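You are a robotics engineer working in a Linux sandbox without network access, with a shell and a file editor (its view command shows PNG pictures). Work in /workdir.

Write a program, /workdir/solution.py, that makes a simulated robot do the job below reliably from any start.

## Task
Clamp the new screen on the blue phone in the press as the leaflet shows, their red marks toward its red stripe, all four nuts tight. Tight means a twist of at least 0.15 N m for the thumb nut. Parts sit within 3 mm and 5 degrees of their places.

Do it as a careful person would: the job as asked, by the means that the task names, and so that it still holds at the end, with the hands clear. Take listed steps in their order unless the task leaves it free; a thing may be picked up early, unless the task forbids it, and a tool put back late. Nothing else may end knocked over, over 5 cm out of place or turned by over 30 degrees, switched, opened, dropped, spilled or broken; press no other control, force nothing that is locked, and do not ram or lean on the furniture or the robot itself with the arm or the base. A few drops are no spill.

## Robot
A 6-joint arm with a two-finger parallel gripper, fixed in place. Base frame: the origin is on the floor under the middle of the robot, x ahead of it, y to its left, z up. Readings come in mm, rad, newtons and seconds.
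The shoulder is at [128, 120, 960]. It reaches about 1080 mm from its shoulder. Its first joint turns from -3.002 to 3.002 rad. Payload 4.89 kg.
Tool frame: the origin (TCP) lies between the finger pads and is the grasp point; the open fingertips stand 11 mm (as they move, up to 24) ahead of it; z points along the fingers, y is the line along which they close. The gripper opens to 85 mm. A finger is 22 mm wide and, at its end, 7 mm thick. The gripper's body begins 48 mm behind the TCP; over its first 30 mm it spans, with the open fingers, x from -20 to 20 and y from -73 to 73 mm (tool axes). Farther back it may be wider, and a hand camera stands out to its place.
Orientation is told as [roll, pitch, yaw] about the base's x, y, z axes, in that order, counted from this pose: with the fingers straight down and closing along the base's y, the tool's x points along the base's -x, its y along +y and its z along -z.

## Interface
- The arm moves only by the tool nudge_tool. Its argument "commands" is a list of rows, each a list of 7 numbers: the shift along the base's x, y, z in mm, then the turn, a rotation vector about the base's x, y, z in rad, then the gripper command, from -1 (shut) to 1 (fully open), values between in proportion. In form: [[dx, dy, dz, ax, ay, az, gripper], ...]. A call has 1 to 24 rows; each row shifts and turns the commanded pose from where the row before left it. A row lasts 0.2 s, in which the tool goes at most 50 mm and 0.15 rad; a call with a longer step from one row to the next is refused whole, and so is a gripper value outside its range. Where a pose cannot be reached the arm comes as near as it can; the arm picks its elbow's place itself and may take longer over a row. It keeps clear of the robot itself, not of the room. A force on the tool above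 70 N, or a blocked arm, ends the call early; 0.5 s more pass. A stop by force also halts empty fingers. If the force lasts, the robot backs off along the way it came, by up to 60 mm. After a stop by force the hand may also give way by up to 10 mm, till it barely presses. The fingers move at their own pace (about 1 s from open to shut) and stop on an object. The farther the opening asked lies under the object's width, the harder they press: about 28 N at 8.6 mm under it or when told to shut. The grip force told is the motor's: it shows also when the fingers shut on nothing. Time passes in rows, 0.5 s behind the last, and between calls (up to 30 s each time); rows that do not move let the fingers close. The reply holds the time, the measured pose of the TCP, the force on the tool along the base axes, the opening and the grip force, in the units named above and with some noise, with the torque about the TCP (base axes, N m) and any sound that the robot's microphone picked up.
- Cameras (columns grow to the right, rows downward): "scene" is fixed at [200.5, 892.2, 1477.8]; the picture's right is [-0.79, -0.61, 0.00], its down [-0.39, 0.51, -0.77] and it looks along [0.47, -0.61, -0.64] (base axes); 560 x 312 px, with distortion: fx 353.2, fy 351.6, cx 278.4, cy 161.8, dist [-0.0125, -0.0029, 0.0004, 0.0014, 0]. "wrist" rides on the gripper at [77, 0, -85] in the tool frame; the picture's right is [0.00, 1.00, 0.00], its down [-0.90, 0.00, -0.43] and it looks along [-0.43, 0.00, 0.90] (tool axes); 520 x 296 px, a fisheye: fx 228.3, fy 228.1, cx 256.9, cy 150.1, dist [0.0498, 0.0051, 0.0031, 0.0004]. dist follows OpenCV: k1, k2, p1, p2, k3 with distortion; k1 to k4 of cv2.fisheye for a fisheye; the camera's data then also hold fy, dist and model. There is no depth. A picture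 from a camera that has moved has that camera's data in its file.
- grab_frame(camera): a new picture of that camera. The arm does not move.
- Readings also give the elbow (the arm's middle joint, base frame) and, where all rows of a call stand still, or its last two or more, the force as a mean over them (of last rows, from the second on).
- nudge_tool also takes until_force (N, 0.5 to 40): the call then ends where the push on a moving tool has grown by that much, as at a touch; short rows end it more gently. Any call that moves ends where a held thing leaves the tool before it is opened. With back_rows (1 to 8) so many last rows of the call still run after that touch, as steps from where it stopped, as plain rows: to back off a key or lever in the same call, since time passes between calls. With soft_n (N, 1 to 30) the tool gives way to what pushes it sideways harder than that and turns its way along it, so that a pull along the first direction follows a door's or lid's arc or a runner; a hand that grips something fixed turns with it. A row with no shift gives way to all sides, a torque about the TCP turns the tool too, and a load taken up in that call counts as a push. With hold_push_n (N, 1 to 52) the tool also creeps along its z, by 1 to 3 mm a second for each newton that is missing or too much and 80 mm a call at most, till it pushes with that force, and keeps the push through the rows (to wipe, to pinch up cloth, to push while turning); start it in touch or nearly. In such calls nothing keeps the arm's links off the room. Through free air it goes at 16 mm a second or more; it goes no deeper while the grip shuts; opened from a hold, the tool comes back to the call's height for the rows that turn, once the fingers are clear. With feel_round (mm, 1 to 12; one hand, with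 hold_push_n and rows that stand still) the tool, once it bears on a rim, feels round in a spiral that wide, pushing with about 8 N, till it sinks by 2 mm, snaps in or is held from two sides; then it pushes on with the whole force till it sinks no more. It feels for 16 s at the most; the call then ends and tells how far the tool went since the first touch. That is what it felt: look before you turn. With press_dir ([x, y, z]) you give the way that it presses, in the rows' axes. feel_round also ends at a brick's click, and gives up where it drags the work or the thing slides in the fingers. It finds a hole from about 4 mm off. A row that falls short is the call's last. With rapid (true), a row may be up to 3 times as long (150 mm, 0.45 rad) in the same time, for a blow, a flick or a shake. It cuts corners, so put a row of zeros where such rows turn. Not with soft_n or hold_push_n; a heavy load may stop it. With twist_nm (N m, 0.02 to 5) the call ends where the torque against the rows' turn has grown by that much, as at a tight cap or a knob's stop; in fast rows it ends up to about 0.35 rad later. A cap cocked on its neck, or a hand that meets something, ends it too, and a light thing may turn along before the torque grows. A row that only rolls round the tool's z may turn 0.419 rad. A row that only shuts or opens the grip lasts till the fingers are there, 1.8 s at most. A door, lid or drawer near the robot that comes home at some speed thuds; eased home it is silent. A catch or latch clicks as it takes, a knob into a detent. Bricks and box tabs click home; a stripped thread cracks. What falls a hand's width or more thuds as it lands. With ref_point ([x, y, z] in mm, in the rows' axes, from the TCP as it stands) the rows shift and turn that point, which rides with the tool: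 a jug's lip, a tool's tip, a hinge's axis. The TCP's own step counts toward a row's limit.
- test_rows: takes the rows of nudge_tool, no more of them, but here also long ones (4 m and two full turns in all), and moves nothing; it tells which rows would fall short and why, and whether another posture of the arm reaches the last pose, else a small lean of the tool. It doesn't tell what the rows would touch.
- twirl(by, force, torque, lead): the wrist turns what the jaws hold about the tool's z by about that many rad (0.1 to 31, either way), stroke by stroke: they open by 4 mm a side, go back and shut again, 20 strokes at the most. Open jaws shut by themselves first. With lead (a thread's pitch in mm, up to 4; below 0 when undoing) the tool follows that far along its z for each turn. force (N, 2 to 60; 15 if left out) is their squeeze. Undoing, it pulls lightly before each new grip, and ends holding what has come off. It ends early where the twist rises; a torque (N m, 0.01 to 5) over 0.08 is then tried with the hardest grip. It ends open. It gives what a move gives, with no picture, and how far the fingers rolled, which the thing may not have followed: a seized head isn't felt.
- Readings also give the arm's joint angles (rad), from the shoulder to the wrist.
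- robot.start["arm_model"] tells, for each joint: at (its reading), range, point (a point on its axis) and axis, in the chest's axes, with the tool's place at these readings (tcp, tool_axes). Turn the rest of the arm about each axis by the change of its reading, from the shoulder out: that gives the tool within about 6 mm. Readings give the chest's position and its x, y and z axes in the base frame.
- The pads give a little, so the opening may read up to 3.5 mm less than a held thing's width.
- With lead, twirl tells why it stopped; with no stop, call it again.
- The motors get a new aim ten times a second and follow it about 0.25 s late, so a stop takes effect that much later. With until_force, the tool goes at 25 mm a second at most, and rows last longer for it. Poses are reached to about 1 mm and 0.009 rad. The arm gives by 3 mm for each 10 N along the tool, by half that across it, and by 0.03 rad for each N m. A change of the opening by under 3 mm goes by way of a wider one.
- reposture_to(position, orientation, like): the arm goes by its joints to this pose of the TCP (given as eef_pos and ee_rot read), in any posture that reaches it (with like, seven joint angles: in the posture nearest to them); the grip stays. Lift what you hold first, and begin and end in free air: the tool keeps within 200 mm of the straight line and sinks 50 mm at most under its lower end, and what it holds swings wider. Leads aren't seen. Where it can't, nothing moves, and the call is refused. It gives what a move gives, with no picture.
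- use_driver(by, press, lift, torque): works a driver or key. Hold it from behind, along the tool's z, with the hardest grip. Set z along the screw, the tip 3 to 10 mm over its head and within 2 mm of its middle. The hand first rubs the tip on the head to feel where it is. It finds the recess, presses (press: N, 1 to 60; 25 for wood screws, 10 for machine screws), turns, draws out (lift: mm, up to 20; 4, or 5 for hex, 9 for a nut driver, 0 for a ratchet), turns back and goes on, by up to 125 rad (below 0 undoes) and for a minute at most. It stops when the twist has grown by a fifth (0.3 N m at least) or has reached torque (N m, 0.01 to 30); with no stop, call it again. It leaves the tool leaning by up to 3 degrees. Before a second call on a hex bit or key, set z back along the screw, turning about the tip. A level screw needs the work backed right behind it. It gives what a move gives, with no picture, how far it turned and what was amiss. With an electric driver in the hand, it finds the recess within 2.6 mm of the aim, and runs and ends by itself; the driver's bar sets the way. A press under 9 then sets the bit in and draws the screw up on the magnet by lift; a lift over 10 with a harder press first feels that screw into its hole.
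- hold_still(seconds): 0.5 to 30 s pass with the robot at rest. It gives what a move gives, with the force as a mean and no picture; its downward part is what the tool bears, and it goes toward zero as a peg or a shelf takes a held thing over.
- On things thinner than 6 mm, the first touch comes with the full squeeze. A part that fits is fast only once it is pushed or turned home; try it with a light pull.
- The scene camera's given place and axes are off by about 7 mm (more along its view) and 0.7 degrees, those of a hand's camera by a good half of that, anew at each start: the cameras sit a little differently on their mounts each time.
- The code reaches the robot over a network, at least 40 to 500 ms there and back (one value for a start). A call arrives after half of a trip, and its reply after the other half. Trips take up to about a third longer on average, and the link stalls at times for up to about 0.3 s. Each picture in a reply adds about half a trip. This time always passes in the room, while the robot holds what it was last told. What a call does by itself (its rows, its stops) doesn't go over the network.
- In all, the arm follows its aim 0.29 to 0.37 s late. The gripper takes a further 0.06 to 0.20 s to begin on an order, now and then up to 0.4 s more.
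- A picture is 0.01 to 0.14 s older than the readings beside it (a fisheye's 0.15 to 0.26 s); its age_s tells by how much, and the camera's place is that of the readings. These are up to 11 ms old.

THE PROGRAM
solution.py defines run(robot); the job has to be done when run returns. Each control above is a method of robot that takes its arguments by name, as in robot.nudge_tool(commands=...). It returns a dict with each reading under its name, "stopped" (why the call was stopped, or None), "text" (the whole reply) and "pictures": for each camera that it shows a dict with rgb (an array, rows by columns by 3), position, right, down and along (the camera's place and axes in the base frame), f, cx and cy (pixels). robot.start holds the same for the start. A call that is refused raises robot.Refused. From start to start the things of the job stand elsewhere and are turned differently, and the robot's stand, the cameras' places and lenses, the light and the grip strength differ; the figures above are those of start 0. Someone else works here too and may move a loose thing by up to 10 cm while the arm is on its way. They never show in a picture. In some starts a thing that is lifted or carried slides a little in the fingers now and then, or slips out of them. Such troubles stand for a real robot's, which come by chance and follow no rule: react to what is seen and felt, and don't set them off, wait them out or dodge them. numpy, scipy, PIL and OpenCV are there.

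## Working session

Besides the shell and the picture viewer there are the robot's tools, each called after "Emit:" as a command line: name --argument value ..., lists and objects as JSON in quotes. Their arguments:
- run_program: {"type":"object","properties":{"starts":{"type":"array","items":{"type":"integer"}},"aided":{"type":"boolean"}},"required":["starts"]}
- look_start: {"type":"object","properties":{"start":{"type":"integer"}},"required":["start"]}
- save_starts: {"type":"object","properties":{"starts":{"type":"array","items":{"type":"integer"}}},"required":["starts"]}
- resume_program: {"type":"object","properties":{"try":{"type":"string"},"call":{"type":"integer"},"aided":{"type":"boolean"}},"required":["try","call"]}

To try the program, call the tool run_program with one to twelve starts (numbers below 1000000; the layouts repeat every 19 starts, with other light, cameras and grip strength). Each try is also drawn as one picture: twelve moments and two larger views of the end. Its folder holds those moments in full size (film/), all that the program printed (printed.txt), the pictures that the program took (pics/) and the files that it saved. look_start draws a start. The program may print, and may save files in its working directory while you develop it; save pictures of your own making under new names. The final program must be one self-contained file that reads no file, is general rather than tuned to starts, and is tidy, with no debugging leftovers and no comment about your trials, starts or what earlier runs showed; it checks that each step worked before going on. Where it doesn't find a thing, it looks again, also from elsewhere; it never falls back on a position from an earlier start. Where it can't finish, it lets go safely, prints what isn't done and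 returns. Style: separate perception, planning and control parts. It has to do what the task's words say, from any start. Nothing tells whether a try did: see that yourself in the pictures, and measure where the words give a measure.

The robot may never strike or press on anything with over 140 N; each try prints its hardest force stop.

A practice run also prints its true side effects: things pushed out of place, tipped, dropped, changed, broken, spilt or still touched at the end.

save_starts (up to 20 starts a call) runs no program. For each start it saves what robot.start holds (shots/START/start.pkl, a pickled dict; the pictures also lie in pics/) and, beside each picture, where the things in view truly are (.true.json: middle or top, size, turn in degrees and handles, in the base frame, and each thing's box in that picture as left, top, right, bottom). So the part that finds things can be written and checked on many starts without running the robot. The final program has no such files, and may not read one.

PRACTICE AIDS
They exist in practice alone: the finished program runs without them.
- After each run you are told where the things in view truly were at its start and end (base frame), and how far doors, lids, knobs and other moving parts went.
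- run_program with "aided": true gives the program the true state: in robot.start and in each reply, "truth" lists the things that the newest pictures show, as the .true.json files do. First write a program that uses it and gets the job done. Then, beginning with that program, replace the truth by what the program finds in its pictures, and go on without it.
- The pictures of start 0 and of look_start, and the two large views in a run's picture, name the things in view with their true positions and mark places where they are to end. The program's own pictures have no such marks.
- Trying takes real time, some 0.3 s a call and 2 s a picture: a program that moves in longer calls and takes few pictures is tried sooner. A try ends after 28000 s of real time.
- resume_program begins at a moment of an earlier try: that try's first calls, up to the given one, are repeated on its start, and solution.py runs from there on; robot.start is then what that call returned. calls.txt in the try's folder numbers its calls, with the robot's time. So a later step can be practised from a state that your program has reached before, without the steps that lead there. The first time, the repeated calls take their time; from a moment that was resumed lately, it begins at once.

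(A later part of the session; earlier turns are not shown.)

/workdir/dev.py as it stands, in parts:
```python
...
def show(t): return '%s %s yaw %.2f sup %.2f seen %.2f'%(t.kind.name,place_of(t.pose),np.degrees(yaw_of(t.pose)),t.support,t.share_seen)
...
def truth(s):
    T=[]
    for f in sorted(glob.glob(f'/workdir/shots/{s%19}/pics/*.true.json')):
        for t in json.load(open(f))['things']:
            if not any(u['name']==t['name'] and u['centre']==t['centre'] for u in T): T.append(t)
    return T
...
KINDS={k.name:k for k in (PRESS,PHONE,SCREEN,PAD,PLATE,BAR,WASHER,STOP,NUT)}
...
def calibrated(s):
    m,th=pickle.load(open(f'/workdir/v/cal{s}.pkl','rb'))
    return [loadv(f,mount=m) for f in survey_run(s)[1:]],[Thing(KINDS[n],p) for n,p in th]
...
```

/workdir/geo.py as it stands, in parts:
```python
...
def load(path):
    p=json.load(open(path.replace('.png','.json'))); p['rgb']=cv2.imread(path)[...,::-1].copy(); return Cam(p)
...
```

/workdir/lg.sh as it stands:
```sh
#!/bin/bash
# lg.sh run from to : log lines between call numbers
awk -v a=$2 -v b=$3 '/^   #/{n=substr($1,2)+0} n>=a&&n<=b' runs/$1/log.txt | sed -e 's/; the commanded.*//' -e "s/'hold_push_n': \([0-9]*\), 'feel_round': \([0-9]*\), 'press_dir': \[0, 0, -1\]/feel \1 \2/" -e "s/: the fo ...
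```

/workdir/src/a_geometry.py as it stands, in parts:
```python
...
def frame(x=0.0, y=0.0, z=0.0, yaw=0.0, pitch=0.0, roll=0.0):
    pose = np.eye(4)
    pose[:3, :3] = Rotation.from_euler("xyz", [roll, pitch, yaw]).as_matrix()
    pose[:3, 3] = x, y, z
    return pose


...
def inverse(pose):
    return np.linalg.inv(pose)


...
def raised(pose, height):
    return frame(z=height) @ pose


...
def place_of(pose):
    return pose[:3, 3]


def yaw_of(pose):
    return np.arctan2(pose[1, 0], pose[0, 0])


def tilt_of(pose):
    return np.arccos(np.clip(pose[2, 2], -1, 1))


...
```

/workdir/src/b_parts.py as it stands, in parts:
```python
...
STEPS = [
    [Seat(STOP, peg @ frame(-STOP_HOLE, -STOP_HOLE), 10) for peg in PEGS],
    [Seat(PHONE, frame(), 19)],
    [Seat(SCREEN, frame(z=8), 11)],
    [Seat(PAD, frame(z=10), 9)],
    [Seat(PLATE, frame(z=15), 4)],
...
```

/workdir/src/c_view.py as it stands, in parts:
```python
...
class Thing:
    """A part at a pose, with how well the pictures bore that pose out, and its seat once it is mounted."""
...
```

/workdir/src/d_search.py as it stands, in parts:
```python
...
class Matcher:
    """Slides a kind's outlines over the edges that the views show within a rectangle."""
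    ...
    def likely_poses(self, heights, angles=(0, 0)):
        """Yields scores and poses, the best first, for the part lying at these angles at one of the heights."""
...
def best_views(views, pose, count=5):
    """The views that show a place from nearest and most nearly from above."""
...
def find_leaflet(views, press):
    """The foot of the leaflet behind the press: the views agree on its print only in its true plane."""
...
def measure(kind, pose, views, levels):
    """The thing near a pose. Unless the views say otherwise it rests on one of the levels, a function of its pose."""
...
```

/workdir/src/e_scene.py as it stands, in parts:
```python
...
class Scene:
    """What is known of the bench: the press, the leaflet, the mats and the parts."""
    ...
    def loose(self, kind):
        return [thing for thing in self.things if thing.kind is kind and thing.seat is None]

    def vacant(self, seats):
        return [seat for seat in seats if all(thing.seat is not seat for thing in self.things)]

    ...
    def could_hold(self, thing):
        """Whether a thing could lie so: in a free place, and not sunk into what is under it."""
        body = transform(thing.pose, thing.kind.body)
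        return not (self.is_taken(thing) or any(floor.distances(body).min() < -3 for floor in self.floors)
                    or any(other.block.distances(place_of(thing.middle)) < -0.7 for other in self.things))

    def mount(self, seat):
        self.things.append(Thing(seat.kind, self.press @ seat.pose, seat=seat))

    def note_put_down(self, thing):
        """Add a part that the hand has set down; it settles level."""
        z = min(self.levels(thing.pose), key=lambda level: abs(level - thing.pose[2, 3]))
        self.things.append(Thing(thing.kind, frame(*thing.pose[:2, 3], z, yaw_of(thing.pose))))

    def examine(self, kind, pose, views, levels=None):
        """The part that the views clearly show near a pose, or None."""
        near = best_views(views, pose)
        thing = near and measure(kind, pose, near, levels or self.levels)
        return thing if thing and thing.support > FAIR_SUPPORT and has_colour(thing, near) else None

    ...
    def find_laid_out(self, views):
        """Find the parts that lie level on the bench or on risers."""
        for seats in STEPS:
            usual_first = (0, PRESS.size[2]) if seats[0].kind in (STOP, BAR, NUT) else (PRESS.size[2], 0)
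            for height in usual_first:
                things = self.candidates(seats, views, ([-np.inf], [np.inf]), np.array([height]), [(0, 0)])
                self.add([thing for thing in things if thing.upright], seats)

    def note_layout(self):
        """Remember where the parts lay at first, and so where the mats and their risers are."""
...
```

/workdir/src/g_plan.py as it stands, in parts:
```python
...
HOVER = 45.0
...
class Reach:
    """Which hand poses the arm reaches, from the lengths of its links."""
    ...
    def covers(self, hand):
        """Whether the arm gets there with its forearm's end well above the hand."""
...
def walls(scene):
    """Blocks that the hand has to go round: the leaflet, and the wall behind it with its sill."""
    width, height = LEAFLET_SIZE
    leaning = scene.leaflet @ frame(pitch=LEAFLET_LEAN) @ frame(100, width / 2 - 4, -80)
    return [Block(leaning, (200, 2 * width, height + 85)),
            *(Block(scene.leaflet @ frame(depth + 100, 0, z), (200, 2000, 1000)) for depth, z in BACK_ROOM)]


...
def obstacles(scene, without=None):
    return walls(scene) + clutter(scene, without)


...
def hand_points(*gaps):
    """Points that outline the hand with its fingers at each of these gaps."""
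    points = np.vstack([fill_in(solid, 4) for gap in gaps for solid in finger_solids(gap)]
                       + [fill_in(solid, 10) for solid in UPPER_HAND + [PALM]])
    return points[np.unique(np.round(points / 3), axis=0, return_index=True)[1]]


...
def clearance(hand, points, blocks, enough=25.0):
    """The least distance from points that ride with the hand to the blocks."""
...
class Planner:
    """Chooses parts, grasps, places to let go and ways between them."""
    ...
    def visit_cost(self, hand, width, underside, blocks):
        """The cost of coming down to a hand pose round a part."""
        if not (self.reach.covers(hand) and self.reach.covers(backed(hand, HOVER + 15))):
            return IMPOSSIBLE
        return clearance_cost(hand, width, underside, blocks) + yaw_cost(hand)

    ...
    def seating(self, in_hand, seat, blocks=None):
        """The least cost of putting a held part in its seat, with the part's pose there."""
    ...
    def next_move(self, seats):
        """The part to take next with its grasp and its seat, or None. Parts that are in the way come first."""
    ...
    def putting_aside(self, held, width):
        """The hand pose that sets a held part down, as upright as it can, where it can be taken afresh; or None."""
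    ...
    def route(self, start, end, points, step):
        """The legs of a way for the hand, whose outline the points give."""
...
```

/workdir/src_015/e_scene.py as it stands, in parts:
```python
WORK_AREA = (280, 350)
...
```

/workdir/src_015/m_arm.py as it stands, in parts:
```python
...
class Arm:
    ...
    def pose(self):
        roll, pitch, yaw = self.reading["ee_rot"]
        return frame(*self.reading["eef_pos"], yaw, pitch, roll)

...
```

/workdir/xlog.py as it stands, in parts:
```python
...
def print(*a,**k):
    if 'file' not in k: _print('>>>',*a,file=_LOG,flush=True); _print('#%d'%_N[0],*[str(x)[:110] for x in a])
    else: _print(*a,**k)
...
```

```bash
cd /workdir && cat src/m_arm.py src/p_job.py
```

```text
# ======================================================================================
# Control: the arm
# ======================================================================================

FAST, CAREFUL, SLOW, CREEP = 40.0, 20.0, 6.0, 2.0
ROWS_PER_CALL = 24


class Setback(Exception):
    """A step didn't work."""


class Arm:
    """Moves to absolute poses through the robot's relative rows, and takes pictures."""

    def __init__(self, robot):
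        self.robot, self.reach = robot, Reach(robot.start)
        self.reading = robot.start
        self.aim = self.pose
        self.opening = OPEN
        self.mount = np.zeros(6)

    @property
    def pose(self):
        roll, pitch, yaw = self.reading["ee_rot"]
        return frame(*self.reading["eef_pos"], yaw, pitch, roll)

    @property
    def gap(self):
        return self.reading["finger_gap"]

    def follow(self, poses, **options):
        """Go through the poses, one a row. Returns why the move was stopped, or None."""
        grip = float(np.clip(2 * self.opening / OPEN - 1, -1, 1))
        for first in range(0, len(poses), ROWS_PER_CALL):
            ends = poses[first:first + ROWS_PER_CALL]
            rows = [[*map(float, place_of(end) - place_of(start)), *map(float, turn_between(start, end)), grip]
                    for start, end in zip([self.aim] + ends, ends)]
            self.reading = self.robot.nudge_tool(commands=rows, **options)
            stop = self.reading["stopped"] or next((key for key in self.reading if "out of reach" in key), None)
            self.aim = self.pose if stop else ends[-1]
            if stop:
                return stop
        return None

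    def move(self, target, step=FAST, **options):
        """Go straight to the target. Returns why the move was stopped, or None."""
        return self.follow(self.reach.between(self.aim, target, step)[1:], **options)

    def reach_to(self, target, step=FAST, **options):
        """Go straight to the target through free air."""
        stop = self.move(target, step, **options)
        if stop:
            raise Setback(stop)

    def settle(self, target, within=0.45, tries=7):
        """Go to the target and correct what the joints' play leaves."""
        self.reach_to(target, SLOW)
        for _ in range(tries):
            miss = place_of(target) - place_of(self.pose)
            turn = turn_between(self.pose, target)
            if np.linalg.norm(miss[:2]) < within and abs(miss[2]) < 0.6 and np.abs(turn).max() < 0.006:
                break
            self.aim = at_place(twist(np.r_[0, 0, 0, -0.7 * turn]) @ target, place_of(target) - 0.7 * miss)
            self.reach_to(target)

    def set_opening(self, opening):
        self.opening = opening
        self.follow([self.aim])

    def feel_in(self, push):
        """Bear down and feel round until the held part sinks into its guides."""
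        self.follow([self.aim] * 4, hold_push_n=push, feel_round=3, press_dir=[0, 0, -1])
        self.aim = self.pose

    def twirl(self, angle, torque):
        """Turn a nut by up to this angle. Tells how far it went and whether its twist rose to the torque."""
        rolled, stop = 0.0, None
        for _ in range(3):
            self.reading = self.robot.twirl(by=angle - rolled, torque=torque, lead=np.sign(angle) * THREAD_PITCH)
            self.aim, self.opening = self.pose, self.gap
            rolled, stop = rolled + self.reading["fingers rolled"], self.reading["stopped"]
            if stop or abs(rolled) > abs(angle) - 1:
                break
        return rolled, "rose to the torque" in (stop or "")

    def look(self):
        self.reading = self.robot.hold_still(seconds=0.5)
        if np.linalg.norm(place_of(self.aim) - place_of(self.pose)) > 3:
            self.aim = self.pose
        view = View(self.robot.grab_frame(camera="wrist")["pictures"]["wrist"], self.pose, self.gap)
        view.set_mount(self.mount)
        return view

    def overview(self):
        return View(self.robot.grab_frame(camera="scene")["pictures"]["scene"])


# ======================================================================================
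# Control: the job
# ======================================================================================

SQUEEZE = 14.0
SEATED = 2.5
SNUG, TIGHT = 0.07, 0.25
FIRST_TURN, ROUND_TURN, ROUNDS = 24.0, 5.0, 9
BENCH_GUESS = 750.0
SPARE_TRIES = 14
FALL_MARGINS = (110, 600)


class Job:
    """Mounts the parts in the leaflet's order and checks each step."""

    def __init__(self, robot):
        self.arm = Arm(robot)
        self.scene = self.planner = None
        self.held = self.held_width = None
        self.trail, self.tight = [], []

    # Looking

    def views_from(self, poses):
        views = []
        for pose in map(self.arm.reach.pulled_in, poses):
            (self.travel if self.planner else self.arm.reach_to)(pose)
            views.append(self.arm.look())
        return views

    def locate_press(self):
        """The press and the pad, roughly. The arm looks from several places until they show."""
        height = max(self.arm.pose[2, 3], 1000)
        for lookout in (at_height(self.arm.pose, height), *(frame(480, y, height) for y in (-300, 100, 400))):
            self.arm.reach_to(self.arm.reach.pulled_in(lookout))
            for spotter in (self.arm.overview(), self.arm.look()):
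                spot = spot_pad(spotter, BENCH_GUESS)
                if spot is not None:
                    views = self.views_from([frame(spot[0] - 150, spot[1] + y, height) for y in (-150, 0, 150)])
                    landmarks = find_press(views, spotter, spot)
                    if landmarks:
                        return landmarks, views
        raise Setback("the press wasn't found")

    def survey(self):
        """Find the press, calibrate the hand camera on it, and find the leaflet and the parts."""
        landmarks, views = self.locate_press()
        press = landmarks[0]
        middle = place_of(press.pose)
        score, phone = best_match(PHONE, views, middle, 320)
        if score > 0.4:
            landmarks.append(Thing(PHONE, phone))
        views += self.views_from(survey_poses(middle) + circling_poses(middle + [0, -50, 0]))
        self.arm.mount = calibrate(views, landmarks)
        if press.support < FAIR_SUPPORT:
            raise Setback("the press couldn't be measured")
        self.scene = Scene(press.pose, find_leaflet(views, press.pose))
        self.planner = Planner(self.scene, self.arm.reach)
        self.scene.find_laid_out(views)
        self.scene.note_layout()

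    def take_stock(self, seats, attempt):
        """Look over the bench again, from other sides at each attempt, and closely at what may be a fallen part."""
        scene, middle = self.scene, place_of(self.scene.press)
        self.trail.append(place_of(self.arm.pose))
        self.rise()
        poses = survey_poses(middle, (0, -1.2, 1.2)[attempt % 3]) + circling_poses(middle)[2:5]
        self.travel(poses[3])
        self.arm.set_opening(OPEN)
        views = self.views_from(poses)
        scene.review(views, seats)
        for margin in FALL_MARGINS:
            for suspect in scene.fallen(seats, views, self.trail, margin)[:3]:
                if scene.lacks(seats):
                    close = self.views_from(self.planner.close_poses(suspect))
                    scene.add(scene.fallen(seats, views + close, [place_of(suspect.middle)], 15), seats)
        scene.find_laid_out(views)

    # Moving

    def rise(self):
        """Draw the hand up out of whatever it is near."""
        lift = self.scene.bench + 25 + HOVER - self.arm.pose[2, 3]
        self.arm.move(backed(self.arm.aim, max(lift, 5)), SLOW)

    def check_hold(self):
        if self.held and abs(self.arm.gap - self.held_width + 1) > 3.5:
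            name, self.held = self.held.kind.name, None
            self.arm.set_opening(self.held_width + PLAY)
            raise Setback(f"the {name} isn't in the fingers")

    def travel(self, target):
        """Go over all that stands between the hand and the target."""
        arm = self.arm
        points, step = hand_points(round(arm.gap), round(max(arm.opening, arm.gap))), FAST
        if self.held:
            points, step = np.vstack([points, transform(self.held.pose, part_points(self.held.kind))]), CAREFUL
        for leg in self.planner.route(arm.aim, target, points, step):
            stop = arm.follow(leg)
            self.check_hold()
            if stop:
                raise Setback(stop)

    def lower_round(self, hand):
        """Bring the open fingers down round a part. Their tips may come to touch what it lies on."""
        self.arm.reach_to(backed(hand, 28), CAREFUL)
        self.arm.reach_to(backed(hand, 7), SLOW, until_force=6)
        self.arm.settle(backed(hand, 7), within=0.7)
        self.arm.move(hand, CREEP, until_force=4)
        if self.arm.pose[2, 3] > hand[2, 3] + 5:
            raise Setback("the fingers came down on something")

    # Taking and placing

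    def approach(self, thing, grasp):
        """Hover over a part and look at it again. Tells whether it still lies as the plan had it."""
        planned = thing.pose
        self.arm.opening = grasp.width + PLAY
        self.travel(backed(planned @ grasp.hand, HOVER))
        seen = track(thing, self.arm.look())
        if not seen:
            self.planner.tried.append(planned @ grasp.hand)
            raise Setback(f"the {thing.kind.name} isn't where it was")
        thing.pose = seen.pose
        return apart(thing.pose, planned) < 4

    def pick(self, thing, grasp):
        arm, hand = self.arm, thing.pose @ grasp.hand
        self.planner.tried.append(hand)
        self.lower_round(hand)
        arm.set_opening(grasp.width - SQUEEZE)
        self.scene.things.remove(thing)
        self.held = Thing(thing.kind, raised(grasp.in_hand, (inverse(arm.pose) @ hand)[2, 3]))
        self.held_width = grasp.width
        self.check_hold()
        stop = arm.move(raised(arm.aim, 16), SLOW, until_force=20)
        self.check_hold()
        if stop:
            self.let_go()
            raise Setback(f"the {thing.kind.name} doesn't come free")

    def inspect_held(self):
        seen = find_in_hand(self.held.kind, self.arm.look(), self.held.pose)
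        self.check_hold()
        if seen.support > FAIR_SUPPORT - 0.1:
            self.held = seen

    def hover_over(self, seat):
        """Carry the held part over its seat. Returns the hand pose that seats it, or None if there is none."""
        for _ in range(2):
            goal = self.planner.seating(self.held.pose, seat)[1]
            if goal is None:
                return None
            self.travel(raised(goal @ inverse(self.held.pose), seat.entry + 14))
            self.inspect_held()
            if self.planner.seating_cost(seat.kind, self.held.pose, goal) < IMPOSSIBLE:
                return goal @ inverse(self.held.pose)
        return None

    def insert(self, seat):
        """Lower the held part into its seat. Tells whether it got there."""
        arm = self.arm
        for _ in range(3):
            hand = self.hover_over(seat)
            if hand is None:
                return False
            rest = hand[2, 3] + max(seat.rest, overhang(seat.kind, self.held.pose))
            arm.settle(raised(hand, seat.entry + 3))
            arm.move(raised(hand, -3), CREEP, until_force=4)
            self.check_hold()
            if arm.pose[2, 3] > hand[2, 3] + SEATED:
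                arm.feel_in(10)
                self.check_hold()
            if arm.pose[2, 3] < rest + SEATED:
                return True
            arm.move(raised(hand, seat.entry + 14), SLOW)
            self.check_hold()
        return False

    def let_go(self):
        """Open the fingers and draw them up. Returns the part as it was left."""
        arm, held, self.held = self.arm, self.held, None
        thing = Thing(held.kind, arm.pose @ held.pose)
        arm.set_opening(self.held_width + PLAY)
        arm.move(backed(arm.aim, 20), SLOW)
        arm.move(backed(arm.aim, HOVER - 20), CAREFUL)
        return thing

    def put_aside(self):
        """Set the held part down in a free place, or else on whatever is under it. Returns it as it was left."""
        hand = self.planner.putting_aside(self.held, self.held_width)
        if hand is None:
            hand = at_height(self.arm.aim, self.scene.bench)
        else:
            self.travel(raised(hand, 20))
        self.arm.move(raised(hand, -5), CREEP, until_force=3)
        return self.let_go()

    def drag(self, thing):
        """Draw a part that the fingers can't get round into the open."""
        stroke = self.planner.dragging(thing)
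        if stroke:
            arm, (start, end) = self.arm, stroke
            self.planner.tried.append(end)
            arm.set_opening(0)
            self.travel(raised(start, HOVER))
            arm.move(raised(start, -4), CREEP, until_force=3)
            arm.move(raised(arm.aim, -1.5))
            arm.move(at_height(end, arm.aim[2, 3]), CREEP, until_force=15)

    def mount_one(self, seats):
        """Take a loose part and put it in one of the seats, or else aside."""
        kind, move = seats[0].kind, self.planner.next_move(seats)
        if not move:
            for thing in self.scene.loose(kind)[:1]:
                self.drag(thing)
            raise Setback(f"no {kind.name} can be taken")
        thing, grasp, seat = move
        self.trail = [place_of(thing.pose)]
        if not self.approach(thing, grasp):
            return
        self.pick(thing, grasp)
        if seat is None:
            self.put_aside()
            raise Setback(f"a fallen {kind.name} has been set down")
        if not self.insert(seat):
            self.scene.note_put_down(self.put_aside())
            return
        if kind is NUT:
            self.arm.twirl(FIRST_TURN, SNUG)
        self.let_go()
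        view = self.arm.look()
        seen = track(Thing(kind, self.scene.press @ seat.pose, seat=seat), view)
        if not (seen and has_colour(seen, [view]) and self.scene.sits_in(seen, seat)):
            raise Setback(f"the {kind.name} doesn't show in its seat")
        self.scene.mount(seat)

    def fill(self, seats):
        """One step of the leaflet. After a setback the bench is looked over again."""
        setbacks, unsure = 0, False
        for _ in range(2 * len(seats) + SPARE_TRIES):
            try:
                if unsure:
                    self.recover(seats, setbacks - 1)
                    unsure = False
                if not self.scene.vacant(seats):
                    return
                self.mount_one(self.scene.vacant(seats))
            except (Setback, self.arm.robot.Refused) as setback:
                print(f"Looking again: {setback}")
                setbacks, unsure = setbacks + 1, True
        raise Setback(f"a {seats[0].kind.name} couldn't be mounted")

    def recover(self, seats, attempt):
        if self.held:
            self.put_aside()
        self.take_stock(seats, attempt)

    # The nuts

    def turn_nut(self, seat):
        """Turn a mounted nut a little further. Tells whether it was tight already."""
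        in_hand = grasps_of(NUT)[0].in_hand
        hand = self.scene.press @ seat.pose @ inverse(in_hand)
        self.arm.opening = NUT.size[1] + PLAY
        self.travel(raised(hand, 28))
        self.lower_round(hand)
        rolled, tight = self.arm.twirl(ROUND_TURN, TIGHT)
        self.arm.move(raised(self.arm.aim, 28), SLOW)
        return tight and rolled < 1

    def tighten(self):
        """Turn the nuts down crosswise, a little at a time so that the bars stay level, till none turns further."""
        for _ in range(ROUNDS):
            self.tight = [seat for seat in STEPS[-1] if self.turn_nut(seat)]
            if len(self.tight) == len(STEPS[-1]):
                return
        raise Setback("the thumb nuts don't get tight")

    # The whole

    def do(self):
        self.survey()
        for seats in STEPS:
            self.fill(seats)
        self.tighten()

    def withdraw(self):
        if self.held:
            self.put_aside()
        if self.planner:
            self.rise()
            self.travel(survey_poses(place_of(self.scene.press))[3])

    def undone(self):
        vacant = [seat for seats in STEPS for seat in (self.scene.vacant(seats) if self.scene else seats)]
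        return ([f"mounting a {seat.kind.name}" for seat in vacant]
                + ["tightening a thumb nut" for seat in STEPS[-1] if seat not in self.tight])


def run(robot):
    job = Job(robot)
    for stage in (job.do, job.withdraw):
        try:
            stage()
        except (Setback, robot.Refused) as setback:
            print(f"Stopped: {setback}")
    undone = job.undone()
    print("Not done: " + ", ".join(undone) if undone else "The screen is clamped and all four nuts are tight.")
```

```bash
cd /workdir && cat xlog.py xdrop.py sm.sh t6.py && cat dev.py
```

```text
# ---- development logging ----
import time as _time
np.set_printoptions(suppress=True,linewidth=200,precision=2)
_LOG=open('log.txt','w')
_N=[0,0]
def L(*a): print(*a,file=_LOG,flush=True)
def _e(p): return np.degrees(Rotation.from_matrix(p[:3,:3]).as_euler('xyz'))
def _show(t): return '%s %s rpy %s sup %.2f seen %.2f'%(t.kind.name,place_of(t.pose),_e(t.pose),t.support,t.share_seen)
class _Spy:
    def __init__(s,r): s.r=r; s.start=r.start; s.Refused=r.Refused
    def __getattr__(s,n):
        f=getattr(s.r,n)
        def g(**k):
            l=f(**k); _N[0]+=1
            if l.get('t',0)>6000: raise SystemExit('time cap')
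            if n=='grab_frame': L('   #%d pic %s'%(_N[0],k['camera'])); return l
            if n=='hold_still': return l
            o={a:b for a,b in k.items() if a!='commands'}
            L('   #%d %s%s'%(_N[0],n[:5],len(k.get('commands',''))),o or '','t',l['t'],l['eef_pos'],np.degrees(l['ee_rot']),'F',l.get('mean force',l['ft_force']),l['ft_torque'],'gap',l['finger_gap'],l['finger_force'],('STOP '+l['stopped'][:130]) if l['stopped'] else '',
              {a:b for a,b in l.items() if not a.startswith('stopped') and a not in ('t','eef_pos','ee_rot','ft_force','mean force','ft_torque','finger_gap','finger_force','text','joint angles','elbow','chest position','chest axes','pictures','truth',"joints allow a turn about the tool's z of")} or '')
            return l
        return g
def _wrap(obj,name,before=None,after=None):
    f=obj[name] if isinstance(obj,dict) else getattr(obj,name)
    def g(*a,**k):
        if before: before(*a,**k)
        r=f(*a,**k)
        if after: after(r,*a,**k)
        return r
    if isinstance(obj,dict): obj[name]=g
    else: setattr(obj,name,g)
_G=globals(); _T={}
def _stock(r,sc,views):
    _T['sc']=sc
    L('STOCK press',place_of(sc.press),_e(sc.press),'leaflet',place_of(sc.leaflet),_e(sc.leaflet))
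    for t in sc.things: L('  ',_show(t),'SEATED' if t.seat else '')
_wrap(Scene,'find_laid_out',after=_stock)
_wrap(Scene,'fallen',after=lambda r,sc,s,v,p,m:sc.lacks(s) and L('FALLEN',m,' | '.join(_show(t)[:-10]+'r'*t.resting for t in r[:3])))
_wrap(Planner,'dragging',after=lambda r,p,t:L('DRAG',r and (place_of(r[0]),_e(r[0]),place_of(r[1])-place_of(r[0]))))
_wrap(_G,'calibrate',after=lambda r,v,l:L('MOUNT',repr(r.round(5).tolist()),[_show(t) for t in l]))
_wrap(_G,'track',after=lambda r,t,v:L('VERIFY' if t.seat else 'TRACK',*((_show(r),'moved',place_of(r.pose)-place_of(t.pose),'%.1f'%np.degrees(wrap(yaw_of(r.pose)-yaw_of(t.pose)))) if r else ('FAILED',_show(t)))))
_wrap(_G,'find_in_hand',after=lambda r,k,v,ih:L('INHAND',_show(r),'d',place_of(r.pose)-place_of(ih),_e(r.pose@inverse(ih))))
_wrap(Planner,'next_move',after=lambda r,p,s:L('PLAN',r and (_show(r[0]),'grasp',place_of(r[1].hand),_e(r[0].pose@r[1].hand),'w',r[1].width,'cost %.0f'%r[1].cost,'seat',r[2] and place_of(r[2].pose))))
_wrap(Planner,'putting_aside',after=lambda r,*a:L('ASIDE',r is not None and (place_of(r),_e(r),'left %.0f'%np.degrees(tilt_of(r@a[1].pose)))))
_wrap(Arm,'settle',before=lambda a,t,**k:L('SETTLE',place_of(t),_e(t)))
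_wrap(Job,'insert',after=lambda r,j,s:L('INSERT',r,s.kind.name,j.held and 'miss %s %s'%(place_of(inverse(j.scene.press@s.pose)@j.arm.pose@j.held.pose),_e(inverse(j.scene.press@s.pose)@j.arm.pose@j.held.pose))))
_print=print
def print(*a,**k):
    if 'file' not in k: _print('>>>',*a,file=_LOG,flush=True); _print('#%d'%_N[0],*[str(x)[:110] for x in a])
    else: _print(*a,**k)
_run=run
def run(robot):
    t=_time.process_time()
    try: _run(_Spy(robot))
    except SystemExit as e: print(e)
    L('CPU',_time.process_time()-t)


# ---- development: let go of parts on the way ----
import pickle as _pickle
_D={'rows':None,'n':0,'truth':[],'job':None,'dropped':0}
_RNG=np.random.default_rng()
DROP_P=0.75
_pick=Job.pick
def _pick2(job,thing,grasp):
    _D['job']=job
    _D['rows']=int(_RNG.integers(1,16)) if thing.kind.name.split(',')[0] in _D['kinds'] and _RNG.random()<DROP_P and _D['dropped']<_D['most'] else None
    return _pick(job,thing,grasp)
Job.pick=_pick2
class _Drop:
    def __init__(s,r): s.r=r; s.start=r.start; s.Refused=r.Refused
    def __getattr__(s,n): return getattr(s.r,n)
    def grab_frame(s,**k):
        l=s.r.grab_frame(**k)
        if 'truth' in l: _D['truth'].append((_N[0]+1,l['truth'])); _pickle.dump(_D['truth'],open('truth.pkl','wb'))
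        return l
    def twirl(s,**k): return s.r.twirl(**k)
    def nudge_tool(s,commands,**k):
        job=_D['job']
        if job and job.held and _D['rows'] is not None:
            if k or any(abs(r[0])+abs(r[1])+abs(r[2])<1e-9 for r in commands): _D['rows']=None
            elif _D['rows']<len(commands) or (len(commands)<3 and _D['rows']>3 and commands[0][2]<0):
                i=min(_D['rows'],len(commands)-1); _D['rows']=None; g=commands[0][6]; _D['dropped']+=1
                wide=2*(job.held.kind.size[1]+10)/OPEN-1
                L('DROP',job.held.kind.name,'at',place_of(job.arm.aim@job.held.pose)+np.sum([r[:3] for r in commands[:i+1]],0)-place_of(job.scene.press))
                s.r.nudge_tool(commands=[r[:6]+[wide if j>=i else g] for j,r in enumerate(commands)])
                return s.r.nudge_tool(commands=[[0]*6+[g]])
            else: _D['rows']-=len(commands)
        return s.r.nudge_tool(commands=commands,**k)
_fill=Job.fill
def _fill2(job,seats):
    if seats[0].kind.name in _D['kinds']: _D['dropped']=0; _D['most']=max(2,len(seats))
    try: _fill(job,seats)
    except Setback as e:
        print('GIVEUP',e)
        try: job.recover(0)
        except Setback: pass
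        for seat in job.scene.vacant(seats): job.scene.mount(seat)
Job.fill=_fill2
SETBACKS_PER_STEP=4
FIRST_TURN=7.0
Job.tighten=lambda j:None
_run2=run
def run(robot):
    _D['kinds']=DROP_KINDS; _D['most']=2
    _run2(_Drop(robot))
DROP_KINDS=['corner stop','blue phone','new screen','rubber pad','pressure plate','clamp bar','washer','thumb nut']
#!/bin/bash
# sm.sh run from to : compact log
./lg.sh $1 $2 $3 330 | grep -v "pic wrist\|^ [a-z ]* \[.*sup " | sed -e "s/{'until_force': \([0-9]\)}/touch\1/" -e 's/ F \[\([^]]*\)\] \[[^]]*\]/ F[\1]/' -e 's/stopped in row//' -e 's/, / /g' -e 's/\[ /[/g' -e 's/nudge/n/' -e 's/-0\. /0 /g' -e 's/ 0\. / 0 /g' | cut -c1-${4:-170}
from dev import *
import time,os
def scene_of(s):
    f=f'v/scene{s}.pkl'
    if not os.path.exists(f):
        V,th=calibrated(s); sc=Scene(th[0].pose,find_leaflet(V,th[0].pose)); sc.take_stock(V)
        pickle.dump((sc.press,sc.leaflet,[(t.kind.name,t.pose,t.support) for t in sc.things]),open(f,'wb'))
    p,l,th=pickle.load(open(f,'rb')); sc=Scene(p,l); sc.things=[Thing(KINDS[n],q,u) for n,q,u in th]; sc.rests=[replace(t) for t in sc.things]
    return sc
if __name__=='__main__':
  for s in map(int,sys.argv[1:]):
    t0=time.time(); sc=scene_of(s); t1=time.time()
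    pl=Planner(sc,Reach(pickle.load(open(f'shots/{s%19}/start.pkl','rb'))))
    out=[]
    for seats in STEPS:
        kind=seats[0].kind
        for k in range(8):
            if not sc.vacant(seats): break
            if not sc.loose(kind): out.append('MISSING '+kind.name); break
            mv=pl.next_move(sc.loose(kind),sc.vacant(seats))
            if not mv: out.append('STUCK %s %s'%(kind.name,[place_of(inverse(sc.press)@t.pose).round() for t in sc.loose(kind)])); break
            th,g,seat=mv; sc.things.remove(th)
            c,h=pl.seating(g.in_hand,seat); sc.things.append(th); hp=hand_points(kind.size[1]+8); R=pl.route(frame(*place_of(sc.press)+[0,0,90]),raised(th.pose@g.hand,HOVER),hp,40); sc.things.remove(th); w=min(clearance(p,hp,walls(sc)) for l in R for p in l); ok=all(pl.reach.covers(p) for l in R for p in l); (w<5 or not ok) and out.append('ROUTE%d w%.0f %s'%(len(R),w,ok)); c0=pl.visit_cost(th.pose@g.hand,kind,th.pose[2,3],obstacles(sc))
            e=np.degrees(Rotation.from_matrix(g.hand[:3,:3]).as_euler('xyz'))
            tag='%s(y%d c%d r%d p%d k%d s%d)'%(kind.name.split()[-1],np.degrees(yaw_of(th.pose@g.hand)),g.cost,round(e[0]),round(e[1]),c0,c)
            if h is None:
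                h=pl.putting_aside(kind,g.in_hand); out.append('ASIDE '+tag+(' NOPLACE' if h is None else str(place_of(inverse(sc.press)@h).round())))
                if h is None: break
                th.pose=h@g.in_hand
            else:
                th.pose=sc.press@seat.pose; th.seat=seat
                if g.cost>0 or c0>8 or c>8: out.append(tag)
            sc.things.append(th)
    print(s,len(sc.rests),'minsup %.2f'%min(t.support for t in sc.rests),'%.0f+%.0fs'%(t1-t0,time.time()-t1),*out,flush=True)
import glob,json,sys
exec(''.join(open(f).read() for f in sorted(glob.glob('/workdir/src/[a-z]_*.py'))))
np.set_printoptions(suppress=True,linewidth=170,precision=2)
CAM=np.eye(4); CAM[:3,:3]=Rotation.from_matrix(np.array([[0,1,0],[.9035,0,.4287],[.4287,0,-.9035]]).T).as_matrix(); CAM[:3,3]=[-77.3,-.5,84.9]
def loadv(path,gap=85,mount=None):
    p=json.load(open(path.replace('.png','.json'))); p['rgb']=cv2.imread(path)[...,::-1].copy()
    v=View(p)
    if v.fisheye: v=View(p,v.told@inverse(CAM),gap)
    if mount is not None: v.set_mount(mount)
    v.path=path
    return v
def save(path,rgb): cv2.imwrite(path,np.ascontiguousarray(np.clip(rgb,0,255).astype(np.uint8)[...,::-1]))
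def overlay(v,things,k=4,mask=False,reach=2):
    im=cv2.resize(np.clip(v.rgb,0,255).astype(np.uint8),None,fx=k,fy=k,interpolation=cv2.INTER_CUBIC)
    if mask:
        cs,_=cv2.findContours(cv2.resize(v.clear,None,fx=k,fy=k,interpolation=cv2.INTER_NEAREST),cv2.RETR_LIST,cv2.CHAIN_APPROX_NONE); cv2.drawContours(im,cs,-1,(255,0,255),1)
    for t in things:
        m=match_edges(v,t.kind,t.pose,reach)
        if m is None: continue
        e=m.errors(t.pose)
        for p,ee,s in zip(v.project(transform(t.pose,m.points)),e,m.strength):
            q=(p+.5)*k-.5; cv2.circle(im,(int(q[0]*16),int(q[1]*16)),int(16*max(.7,k/4)),(0,255,0) if abs(ee)<1 and s>WEAKEST_EDGE else (255,0,0),-1,cv2.LINE_AA,4)
    return im
def crop(v,things,P,r=40,k=5,out=None,**kw):
    im=overlay(v,things,k,**kw); u,w=(v.project(np.array(P,float))+.5)*k
    im=cv2.getRectSubPix(im,(2*r*k,2*r*k),(round(u)+.5,round(w)+.5))[::-1,::-1]
    return im if out is None else cv2.resize(im,(out,out),interpolation=cv2.INTER_AREA)
def grid(ims,n):
    ims=list(ims)
    while len(ims)%n: ims.append(ims[0]*0)
    return np.vstack([np.hstack(ims[i:i+n]) for i in range(0,len(ims),n)])
def show(t): return '%s %s yaw %.2f sup %.2f seen %.2f'%(t.kind.name,place_of(t.pose),np.degrees(yaw_of(t.pose)),t.support,t.share_seen)
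def pics(run): return sorted(glob.glob(f'/workdir/runs/{run}/pics/*wrist.png'),key=lambda f:int(f.split('/')[-1].split('_')[0]))
def survey_run(s): return pics(('009' if s<29 else '010')+f'_start{s}')
def truth(s):
    T=[]
    for f in sorted(glob.glob(f'/workdir/shots/{s%19}/pics/*.true.json')):
        for t in json.load(open(f))['things']:
            if not any(u['name']==t['name'] and u['centre']==t['centre'] for u in T): T.append(t)
    return T
import pickle
KINDS={k.name:k for k in (PRESS,PHONE,SCREEN,PAD,PLATE,BAR,WASHER,STOP,NUT)}
KINDS.update({'yellow rubber pad':PAD,'nylon washer':WASHER})
def calibrated(s):
    m,th=pickle.load(open(f'/workdir/v/cal{s}.pkl','rb'))
    return [loadv(f,mount=m) for f in survey_run(s)[1:]],[Thing(KINDS[n],p) for n,p in th]
def mosaic(V,g):
    tot,w=0,1e-9
    for v in V:
        rgb,seen=top_view(v,g); d=place_of(v.pose)-g; k=seen*np.abs(d[...,2])**3/(d**2).sum(-1)**2
        tot=tot+rgb*k[...,None]; w=w+k
    return tot/w[...,None]
import re
class Run:
    "log lines with the pictures they came from"
    def __init__(s,run):
        s.lines=open(f'/workdir/runs/{run}/log.txt').read().split('\n'); s.files=pics(run)[1:]; s.ev=[]; k=-1; gap=85; n=0
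        s.mount=np.array(eval(re.search(r'MOUNT (\[.*?\])','\n'.join(s.lines)).group(1))); s.gaps=[]; s.calls=[]
        for l in s.lines:
            if m:=re.match(r'   #(\d+)',l): n=int(m.group(1))
            if m:=re.search(r'gap ([\d.]+)',l): gap=float(m.group(1))
            if 'pic wrist' in l: k+=1; s.gaps.append(gap); s.calls.append(n)
            if m:=re.match(r'(TRACK|INHAND|VERIFY) (FAILED )?([a-z ]+) \[(.*?)\] rpy \[(.*?)\] sup ([\d.]+)',l):
                p=np.array(m.group(4).split(),float); e=np.radians(np.array(m.group(5).split(),float))
                s.ev.append((m.group(1),m.group(3),k,frame(*p,e[2],e[1],e[0]),float(m.group(6))))
            if m:=re.match(r'STOCK press \[(.*?)\] \[(.*?)\] leaflet \[(.*?)\] \[(.*?)\]',l):
                s.press=frame(*np.array(m.group(1).split(),float),np.radians(float(m.group(2).split()[2]))); s.leaflet=frame(*np.array(m.group(3).split(),float),np.radians(float(m.group(4).split()[2])))
    def view(s,k): return loadv(s.files[k],s.gaps[k],s.mount)
    def views(s,a,b): return [s.view(k) for k,n in enumerate(s.calls) if a<=n<=b]
    def events(s,what,name):
        for w,nm,k,p,sup in s.ev:
            if w==what and nm==name:
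                v=s.view(k); yield v,Thing(KINDS[nm],v.hand@p if w=='INHAND' else p,sup)
```

```bash
cd /workdir && cat > t18.py <<'EOF'
from dev import *
import time,os
def scene_of(s):
    f=f'v/scene2_{s}.pkl'
    if not os.path.exists(f) or os.environ.get('FRESH'):
        V,th=calibrated(s); sc=Scene(th[0].pose,find_leaflet(V,th[0].pose)); sc.find_laid_out(V)
        pickle.dump((sc.press,sc.leaflet,[(t.kind.name,t.pose,t.support) for t in sc.things]),open(f,'wb'))
    p,l,th=pickle.load(open(f,'rb')); sc=Scene(p,l); sc.things=[Thing(KINDS[n],q,u) for n,q,u in th]; sc.note_layout()
    return sc
if __name__=='__main__':
  for s in map(int,sys.argv[1:]):
    t0=time.time(); sc=scene_of(s); t1=time.time()
    T=truth(s); worst=0
    for t in sc.things:
        c=[u for u in T if KINDS.get(u['name'].rstrip(' 0123456789'),None) is t.kind]
        if c: worst=max(worst,min(np.linalg.norm(np.array(u['centre'][:2])-t.pose[:2,3]) for u in c))
    pl=Planner(sc,Reach(pickle.load(open(f'shots/{s%19}/start.pkl','rb'))))
    out=[]
    for seats in STEPS:
        kind=seats[0].kind
        for k in range(8):
            if not sc.vacant(seats): break
            if not sc.loose(kind): out.append('MISSING '+kind.name); break
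            mv=pl.next_move(sc.vacant(seats))
            if not mv: out.append('STUCK %s %s'%(kind.name,[place_of(inverse(sc.press)@t.pose).round() for t in sc.loose(kind)])); break
            th,g,seat=mv; sc.things.remove(th)
            if seat is None: out.append('RESCUE '+kind.name); break
            c,h=pl.seating(g.in_hand,seat); sc.things.append(th); hp=hand_points(kind.size[1]+8); R=pl.route(frame(*place_of(sc.press)+[0,0,90]),raised(th.pose@g.hand,HOVER),hp,40); sc.things.remove(th); w=min(clearance(p,hp,walls(sc)) for l in R for p in l); ok=all(pl.reach.covers(p) for l in R for p in l); (w<5 or not ok) and out.append('ROUTE%d w%.0f %s'%(len(R),w,ok)); c0=pl.visit_cost(th.pose@g.hand,g.width,th.pose[2,3],obstacles(sc))
            e=np.degrees(Rotation.from_matrix(g.hand[:3,:3]).as_euler('xyz'))
            tag='%s(y%d c%d r%d p%d k%d s%d)'%(kind.name.split()[-1],np.degrees(yaw_of(th.pose@g.hand)),g.cost,round(e[0]),round(e[1]),c0,c)
            if h is None:
                held=Thing(kind,g.in_hand)
                h=pl.putting_aside(held,g.width); out.append('ASIDE '+tag+(' NOPLACE' if h is None else str(place_of(inverse(sc.press)@h).round())))
                if h is None: break
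                sc.note_put_down(Thing(kind,h@g.in_hand))
            else:
                sc.mount(seat)
                if g.cost>20 or c0>15 or c>15: out.append(tag)
    print(s,len(sc.homes),'minsup %.2f worst %.1f'%(min(t.support for t in sc.homes),worst),'%.0f+%.0fs'%(t1-t0,time.time()-t1),*out,flush=True)
EOF
export OMP_NUM_THREADS=1 OPENBLAS_NUM_THREADS=1; python3 -c "
from dev import *
print([ (t['name'],t['centre']) for t in truth(19)])"
(timeout 560 python3 t18.py 19 20 21 22 23 24 25 26 27 28 > o1.txt 2>&1 &) ; timeout 560 python3 t18.py 29 30 31 32 33 34 35 36 37 > o2.txt 2>&1; sleep 15; cat o1.txt o2.txt
```

```text
[('blue phone', [630.0, 542.0, 756.0]), ('new screen', [633.0, 634.0, 753.0]), ('yellow rubber pad', [784.0, 538.0, 754.0]), ('pressure plate', [786.0, 630.0, 756.0]), ('clamp bar', [784.0, 217.0, 744.0]), ('clamp bar', [831.0, 245.0, 744.0]), ('corner stop', [571.0, 460.0, 749.0]), ('nylon washer', [723.0, 296.0, 754.0]), ('corner stop', [878.0, 147.0, 749.0]), ('nylon washer', [723.0, 250.0, 754.0]), ('corner stop', [660.0, 221.0, 749.0]), ('nylon washer', [723.0, 204.0, 754.0]), ('corner stop', [600.0, 141.0, 749.0]), ('nylon washer', [723.0, 158.0, 754.0]), ('thumb nut', [603.0, 282.0, 748.0]), ('thumb nut', [595.0, 375.0, 748.0])]
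19 18 minsup 0.80 worst 144.4 37+23s
20 18 minsup 0.83 worst 129.7 41+46s bar(y89 c16 r-4 p0 k15 s2) ASIDE nut(y89 c4 r0 p0 k9 s10000)[-128. -111.   17.]
21 18 minsup 0.84 worst 181.6 46+108s bar(y-87 c28 r7 p0 k14 s2) ASIDE nut(y89 c4 r0 p0 k8 s10000)[-119. -106.   17.]
22 18 minsup 0.82 worst 145.8 38+19s bar(y-87 c28 r7 p0 k6 s2)
23 18 minsup 0.81 worst 85.2 49+26s bar(y-25 c50 r0 p-25 k0 s2)
24 17 minsup 0.79 worst 139.8 68+19s MISSING corner stop
29 18 minsup 0.82 worst 83.5 35+17s
30 18 minsup 0.77 worst 201.0 42+17s
31 18 minsup 0.78 worst 129.1 41+103s bar(y-6 c37 r0 p-25 k0 s2) ASIDE nut(y89 c11 r0 p-7 k2 s10000)[-125. -106.   18.]
32 17 minsup 0.75 worst 131.1 45+54s bar(y-87 c28 r7 p0 k11 s2) MISSING washer ASIDE nut(y105 c7 r0 p-7 k7 s10000)[-119. -114.   18.]
33 18 minsup 0.78 worst 197.1 48+35s stop(y-32 c41 r0 p-7 k14 s2) bar(y87 c28 r-7 p0 k10 s2)
34 17 minsup 0.80 worst 238.9 66+19s MISSING corner stop bar(y89 c16 r-4 p0 k15 s2)
```

```bash
cd /workdir && export OMP_NUM_THREADS=1 OPENBLAS_NUM_THREADS=1; cat > t19.py <<'EOF'
from dev import *
import os
for s in range(19,38):
    if not os.path.exists(f'v/scene2_{s}.pkl'): continue
    p,l,old=pickle.load(open(f'v/scene{s}.pkl','rb')); p,l,new=pickle.load(open(f'v/scene2_{s}.pkl','rb'))
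    for n,q,u in old:
        d=min([np.linalg.norm(q[:3,3]-r[:3,3]) for m,r,_ in new if m==n] or [999])
        if d>1: print(s,len(old),len(new),'old only',n,place_of(q),'rel',place_of(inverse(p)@q),'%.2f'%u,'d %.1f'%d)
    for n,q,u in new:
        d=min([np.linalg.norm(q[:3,3]-r[:3,3]) for m,r,_ in old if m==n] or [999])
        if d>1: print(s,'new only',n,place_of(q),'%.2f'%u,'d %.1f'%d)
EOF
python3 t19.py; diff <(sed -n '/def likely_poses/,/^def best_views/p' src_014/d_search.py) /dev/null | head -70; sed -n '/def search/,/def take_stock/p' src_014/*.py | head -80
```

```text
20 18 18 old only washer [765.18 201.32 752.  ] rel [  -3.82 -153.3     0.  ] 0.89 d 1.5
20 new only washer [765.06 201.84 753.37] 0.98 d 1.5
22 18 18 old only washer [723.06 200.24 752.26] rel [   4.76 -155.19    0.  ] 0.87 d 1.5
22 new only washer [722.92 200.8  753.69] 0.96 d 1.5
24 18 17 old only corner stop [873.   192.   740.22] rel [ 204.92 -264.12  -12.  ] 1.00 d 356.8
29 18 18 old only clamp bar [829.91 128.88 741.94] rel [ 112.05 -176.75   -9.8 ] 0.92 d 3.4
29 new only clamp bar [832.44 128.81 739.73] 0.93 d 3.4
30 18 18 old only washer [769.83  92.57 751.99] rel [   1.49 -212.3     0.  ] 0.88 d 1.2
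30 new only washer [769.7   93.01 753.09] 0.95 d 1.2
32 18 17 old only washer [777.77  64.9  752.26] rel [  10.39 -240.77    0.  ] 0.88 d 46.0
32 18 17 old only thumb nut [943.01  58.16 742.3 ] rel [ 175.62 -247.68   -9.96] 0.84 d 3.2
32 new only thumb nut [945.23  57.9  739.98] 0.75 d 3.2
34 18 17 old only corner stop [843.   142.   739.83] rel [ 174.4  -262.63  -12.  ] 1.00 d 282.0
1,31d0
< def likely_poses(kind, views, low, high, z, count):
<     """The poses in a rectangle, with the underside at height z, that match a kind best, with their scores."""
<     cell = float(np.clip(kind.size[0] / 45, 1.25, 3))
<     margin = 0.6 * kind.size[0]
<     top = max(edge.corners[:, 2].max() for edge in kind.edges if edge.corners[:, 2].max() < 17)
<     grid = level_grid(np.subtract(low, margin), np.add(high, margin), z + top, cell)
<     shape = [cv2.getOptimalDFTSize(size) for size in grid.shape[:2]]
<     outlines = list(template(kind, cell / 2))
<     shares = np.sqrt([len(points) for _, points, _ in outlines])
<     spectra = {key: fft2(edge_field(views, grid, *key), shape) for key in {key for key, _, _ in outlines}}
<     yaws = np.arange(0, kind.period or 1e-3, 3.0 * cell / kind.size[0])
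<     best, best_yaw = np.full(grid.shape[:2], -1.0), np.zeros(grid.shape[:2])
<     for yaw in yaws:
<         kernels = {key: np.zeros(shape, np.complex64) for key in spectra}
<         for (key, points, normals), share in zip(outlines, shares / shares.sum()):
<             cells = np.round(points * np.exp(1j * yaw) / cell)
<             np.add.at(kernels[key], (cells.real.astype(int), cells.imag.astype(int)),
<                       (normals * np.exp(1j * yaw)) ** (1 if key[1] else 2) * share / len(points))
<         score = ifft2(sum(spectra[key] * fft2(kernel).conj() for key, kernel in kernels.items())).real
<         score = score[:grid.shape[0], :grid.shape[1]]
<         best_yaw[score > best], best = yaw, np.maximum(best, score)
<     best[((grid[..., :2] < low) | (grid[..., :2] > high)).any(-1)] = -1
<     found = []
<     for _ in range(count):
<         peak = np.unravel_index(best.argmax(), best.shape)
<         found.append((float(best[peak]), frame(*grid[peak][:2], z, best_yaw[peak])))
<         best[np.linalg.norm(grid - grid[peak], axis=-1) < 0.8 * kind.size[1]] = -1
<     return found
< 
< 
< def best_views(views, pose, count=5):
    def search(self, kind, count, views, half, heights):
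        """Add up to so many parts of a kind that the views show within a rectangle round the press."""
        low, high = self.press[:2, 3] - half, self.press[:2, 3] + half
        found = [self.examine(kind, pose, views, self.levels) for z in heights
                 for score, pose in likely_poses(kind, views, low, high, z, count + 8)
                 if score > 0.4 and self.could_hold(kind, pose)]
        for thing in sorted(filter(None, found), key=lambda thing: -thing.support):
            if count and thing.support > GOOD_SUPPORT and self.could_hold(kind, thing.pose):
                self.things.append(thing)
                count -= 1

    def review(self, views):
        """Keep the loose parts that are still in their places, and note those that have got into their seats."""
        known = [thing for thing in self.things if thing.seat is None]
        self.things = [thing for thing in self.things if thing.seat is not None]
        for seat in next(filter(None, map(self.vacant, STEPS)), []):
            goal = self.press @ seat.pose
            seen = self.examine(seat.kind, goal, views, [goal[2, 3]])
            if seen and self.sits_in(seen, seat):
                self.mount(seat)
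        for thing in known:
            seen = self.examine(thing.kind, thing.pose, views, self.levels)
            if seen and seen.support > GOOD_SUPPORT and self.could_hold(seen.kind, seen.pose):
                self.things.append(seen)

    def take_stock(self, views):
```

```bash
cd /workdir && export OMP_NUM_THREADS=1 OPENBLAS_NUM_THREADS=1; cat > t20.py <<'EOF'
from dev import *
import os
for s,name,P in [(24,'corner stop',[873,192,740.2]),(34,'corner stop',[843,142,739.8]),(32,'washer',[777.8,64.9,752.2]),(32,'thumb nut',[943,58,740]),(29,'clamp bar',[832,129,740])]:
    V,th=calibrated(s); p,l,old=pickle.load(open(f'v/scene{s}.pkl','rb')); sc=Scene(p,l); kind=KINDS[name]
    print(s,name,'press',place_of(p),[t['centre'] for t in truth(s) if t['name'].split()[-1]==name.split()[-1]])
    M=Matcher(kind,V,sc.press[:2,3]-WORK_AREA,sc.press[:2,3]+WORK_AREA)
    for i,(score,pose) in enumerate(itertools.islice(M.likely_poses([P[2]]),14)):
        mark=np.linalg.norm(pose[:2,3]-P[:2])<12
        if i<5 or mark:
            t=sc.examine(kind,pose,V)
            print('  ',i,'*'*mark,'%.2f'%score,place_of(pose),'%.0f'%np.degrees(yaw_of(pose)),t and show(t),t and (round(np.degrees(tilt_of(t.pose))),t.resting,sc.could_hold(t)))
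    q=[q for n,q,u in old if n==name and np.linalg.norm(q[:2,3]-P[:2])<8][0]
    t=measure(kind,q,best_views(V,q),sc.levels); print('  from old',show(t),np.degrees(tilt_of(t.pose)),t.resting,[ (place_of(v.pose)-place_of(q)).round() for v in best_views(V,q)])
EOF
python3 t20.py
```

```text
24 corner stop press [667.82 455.92 752.22] [[873.0, 192.0, 749.0], [516.0, 194.0, 749.0], [544.0, 478.0, 749.0], [534.0, 312.0, 749.0]]Traceback (most recent call last):
  File "/workdir/t20.py", line 11, in <module>
    print('  ',i,'*'*mark,'%.2f'%score,place_of(pose),'%.0f'%np.degrees(yaw_of(pose)),t and show(t),t and (round(np.degrees(tilt_of(t.pose))),t.resting,sc.could_hold(t)))
                 ~~~^~~~~
TypeError: can't multiply sequence by non-int of type 'numpy.bool'
```

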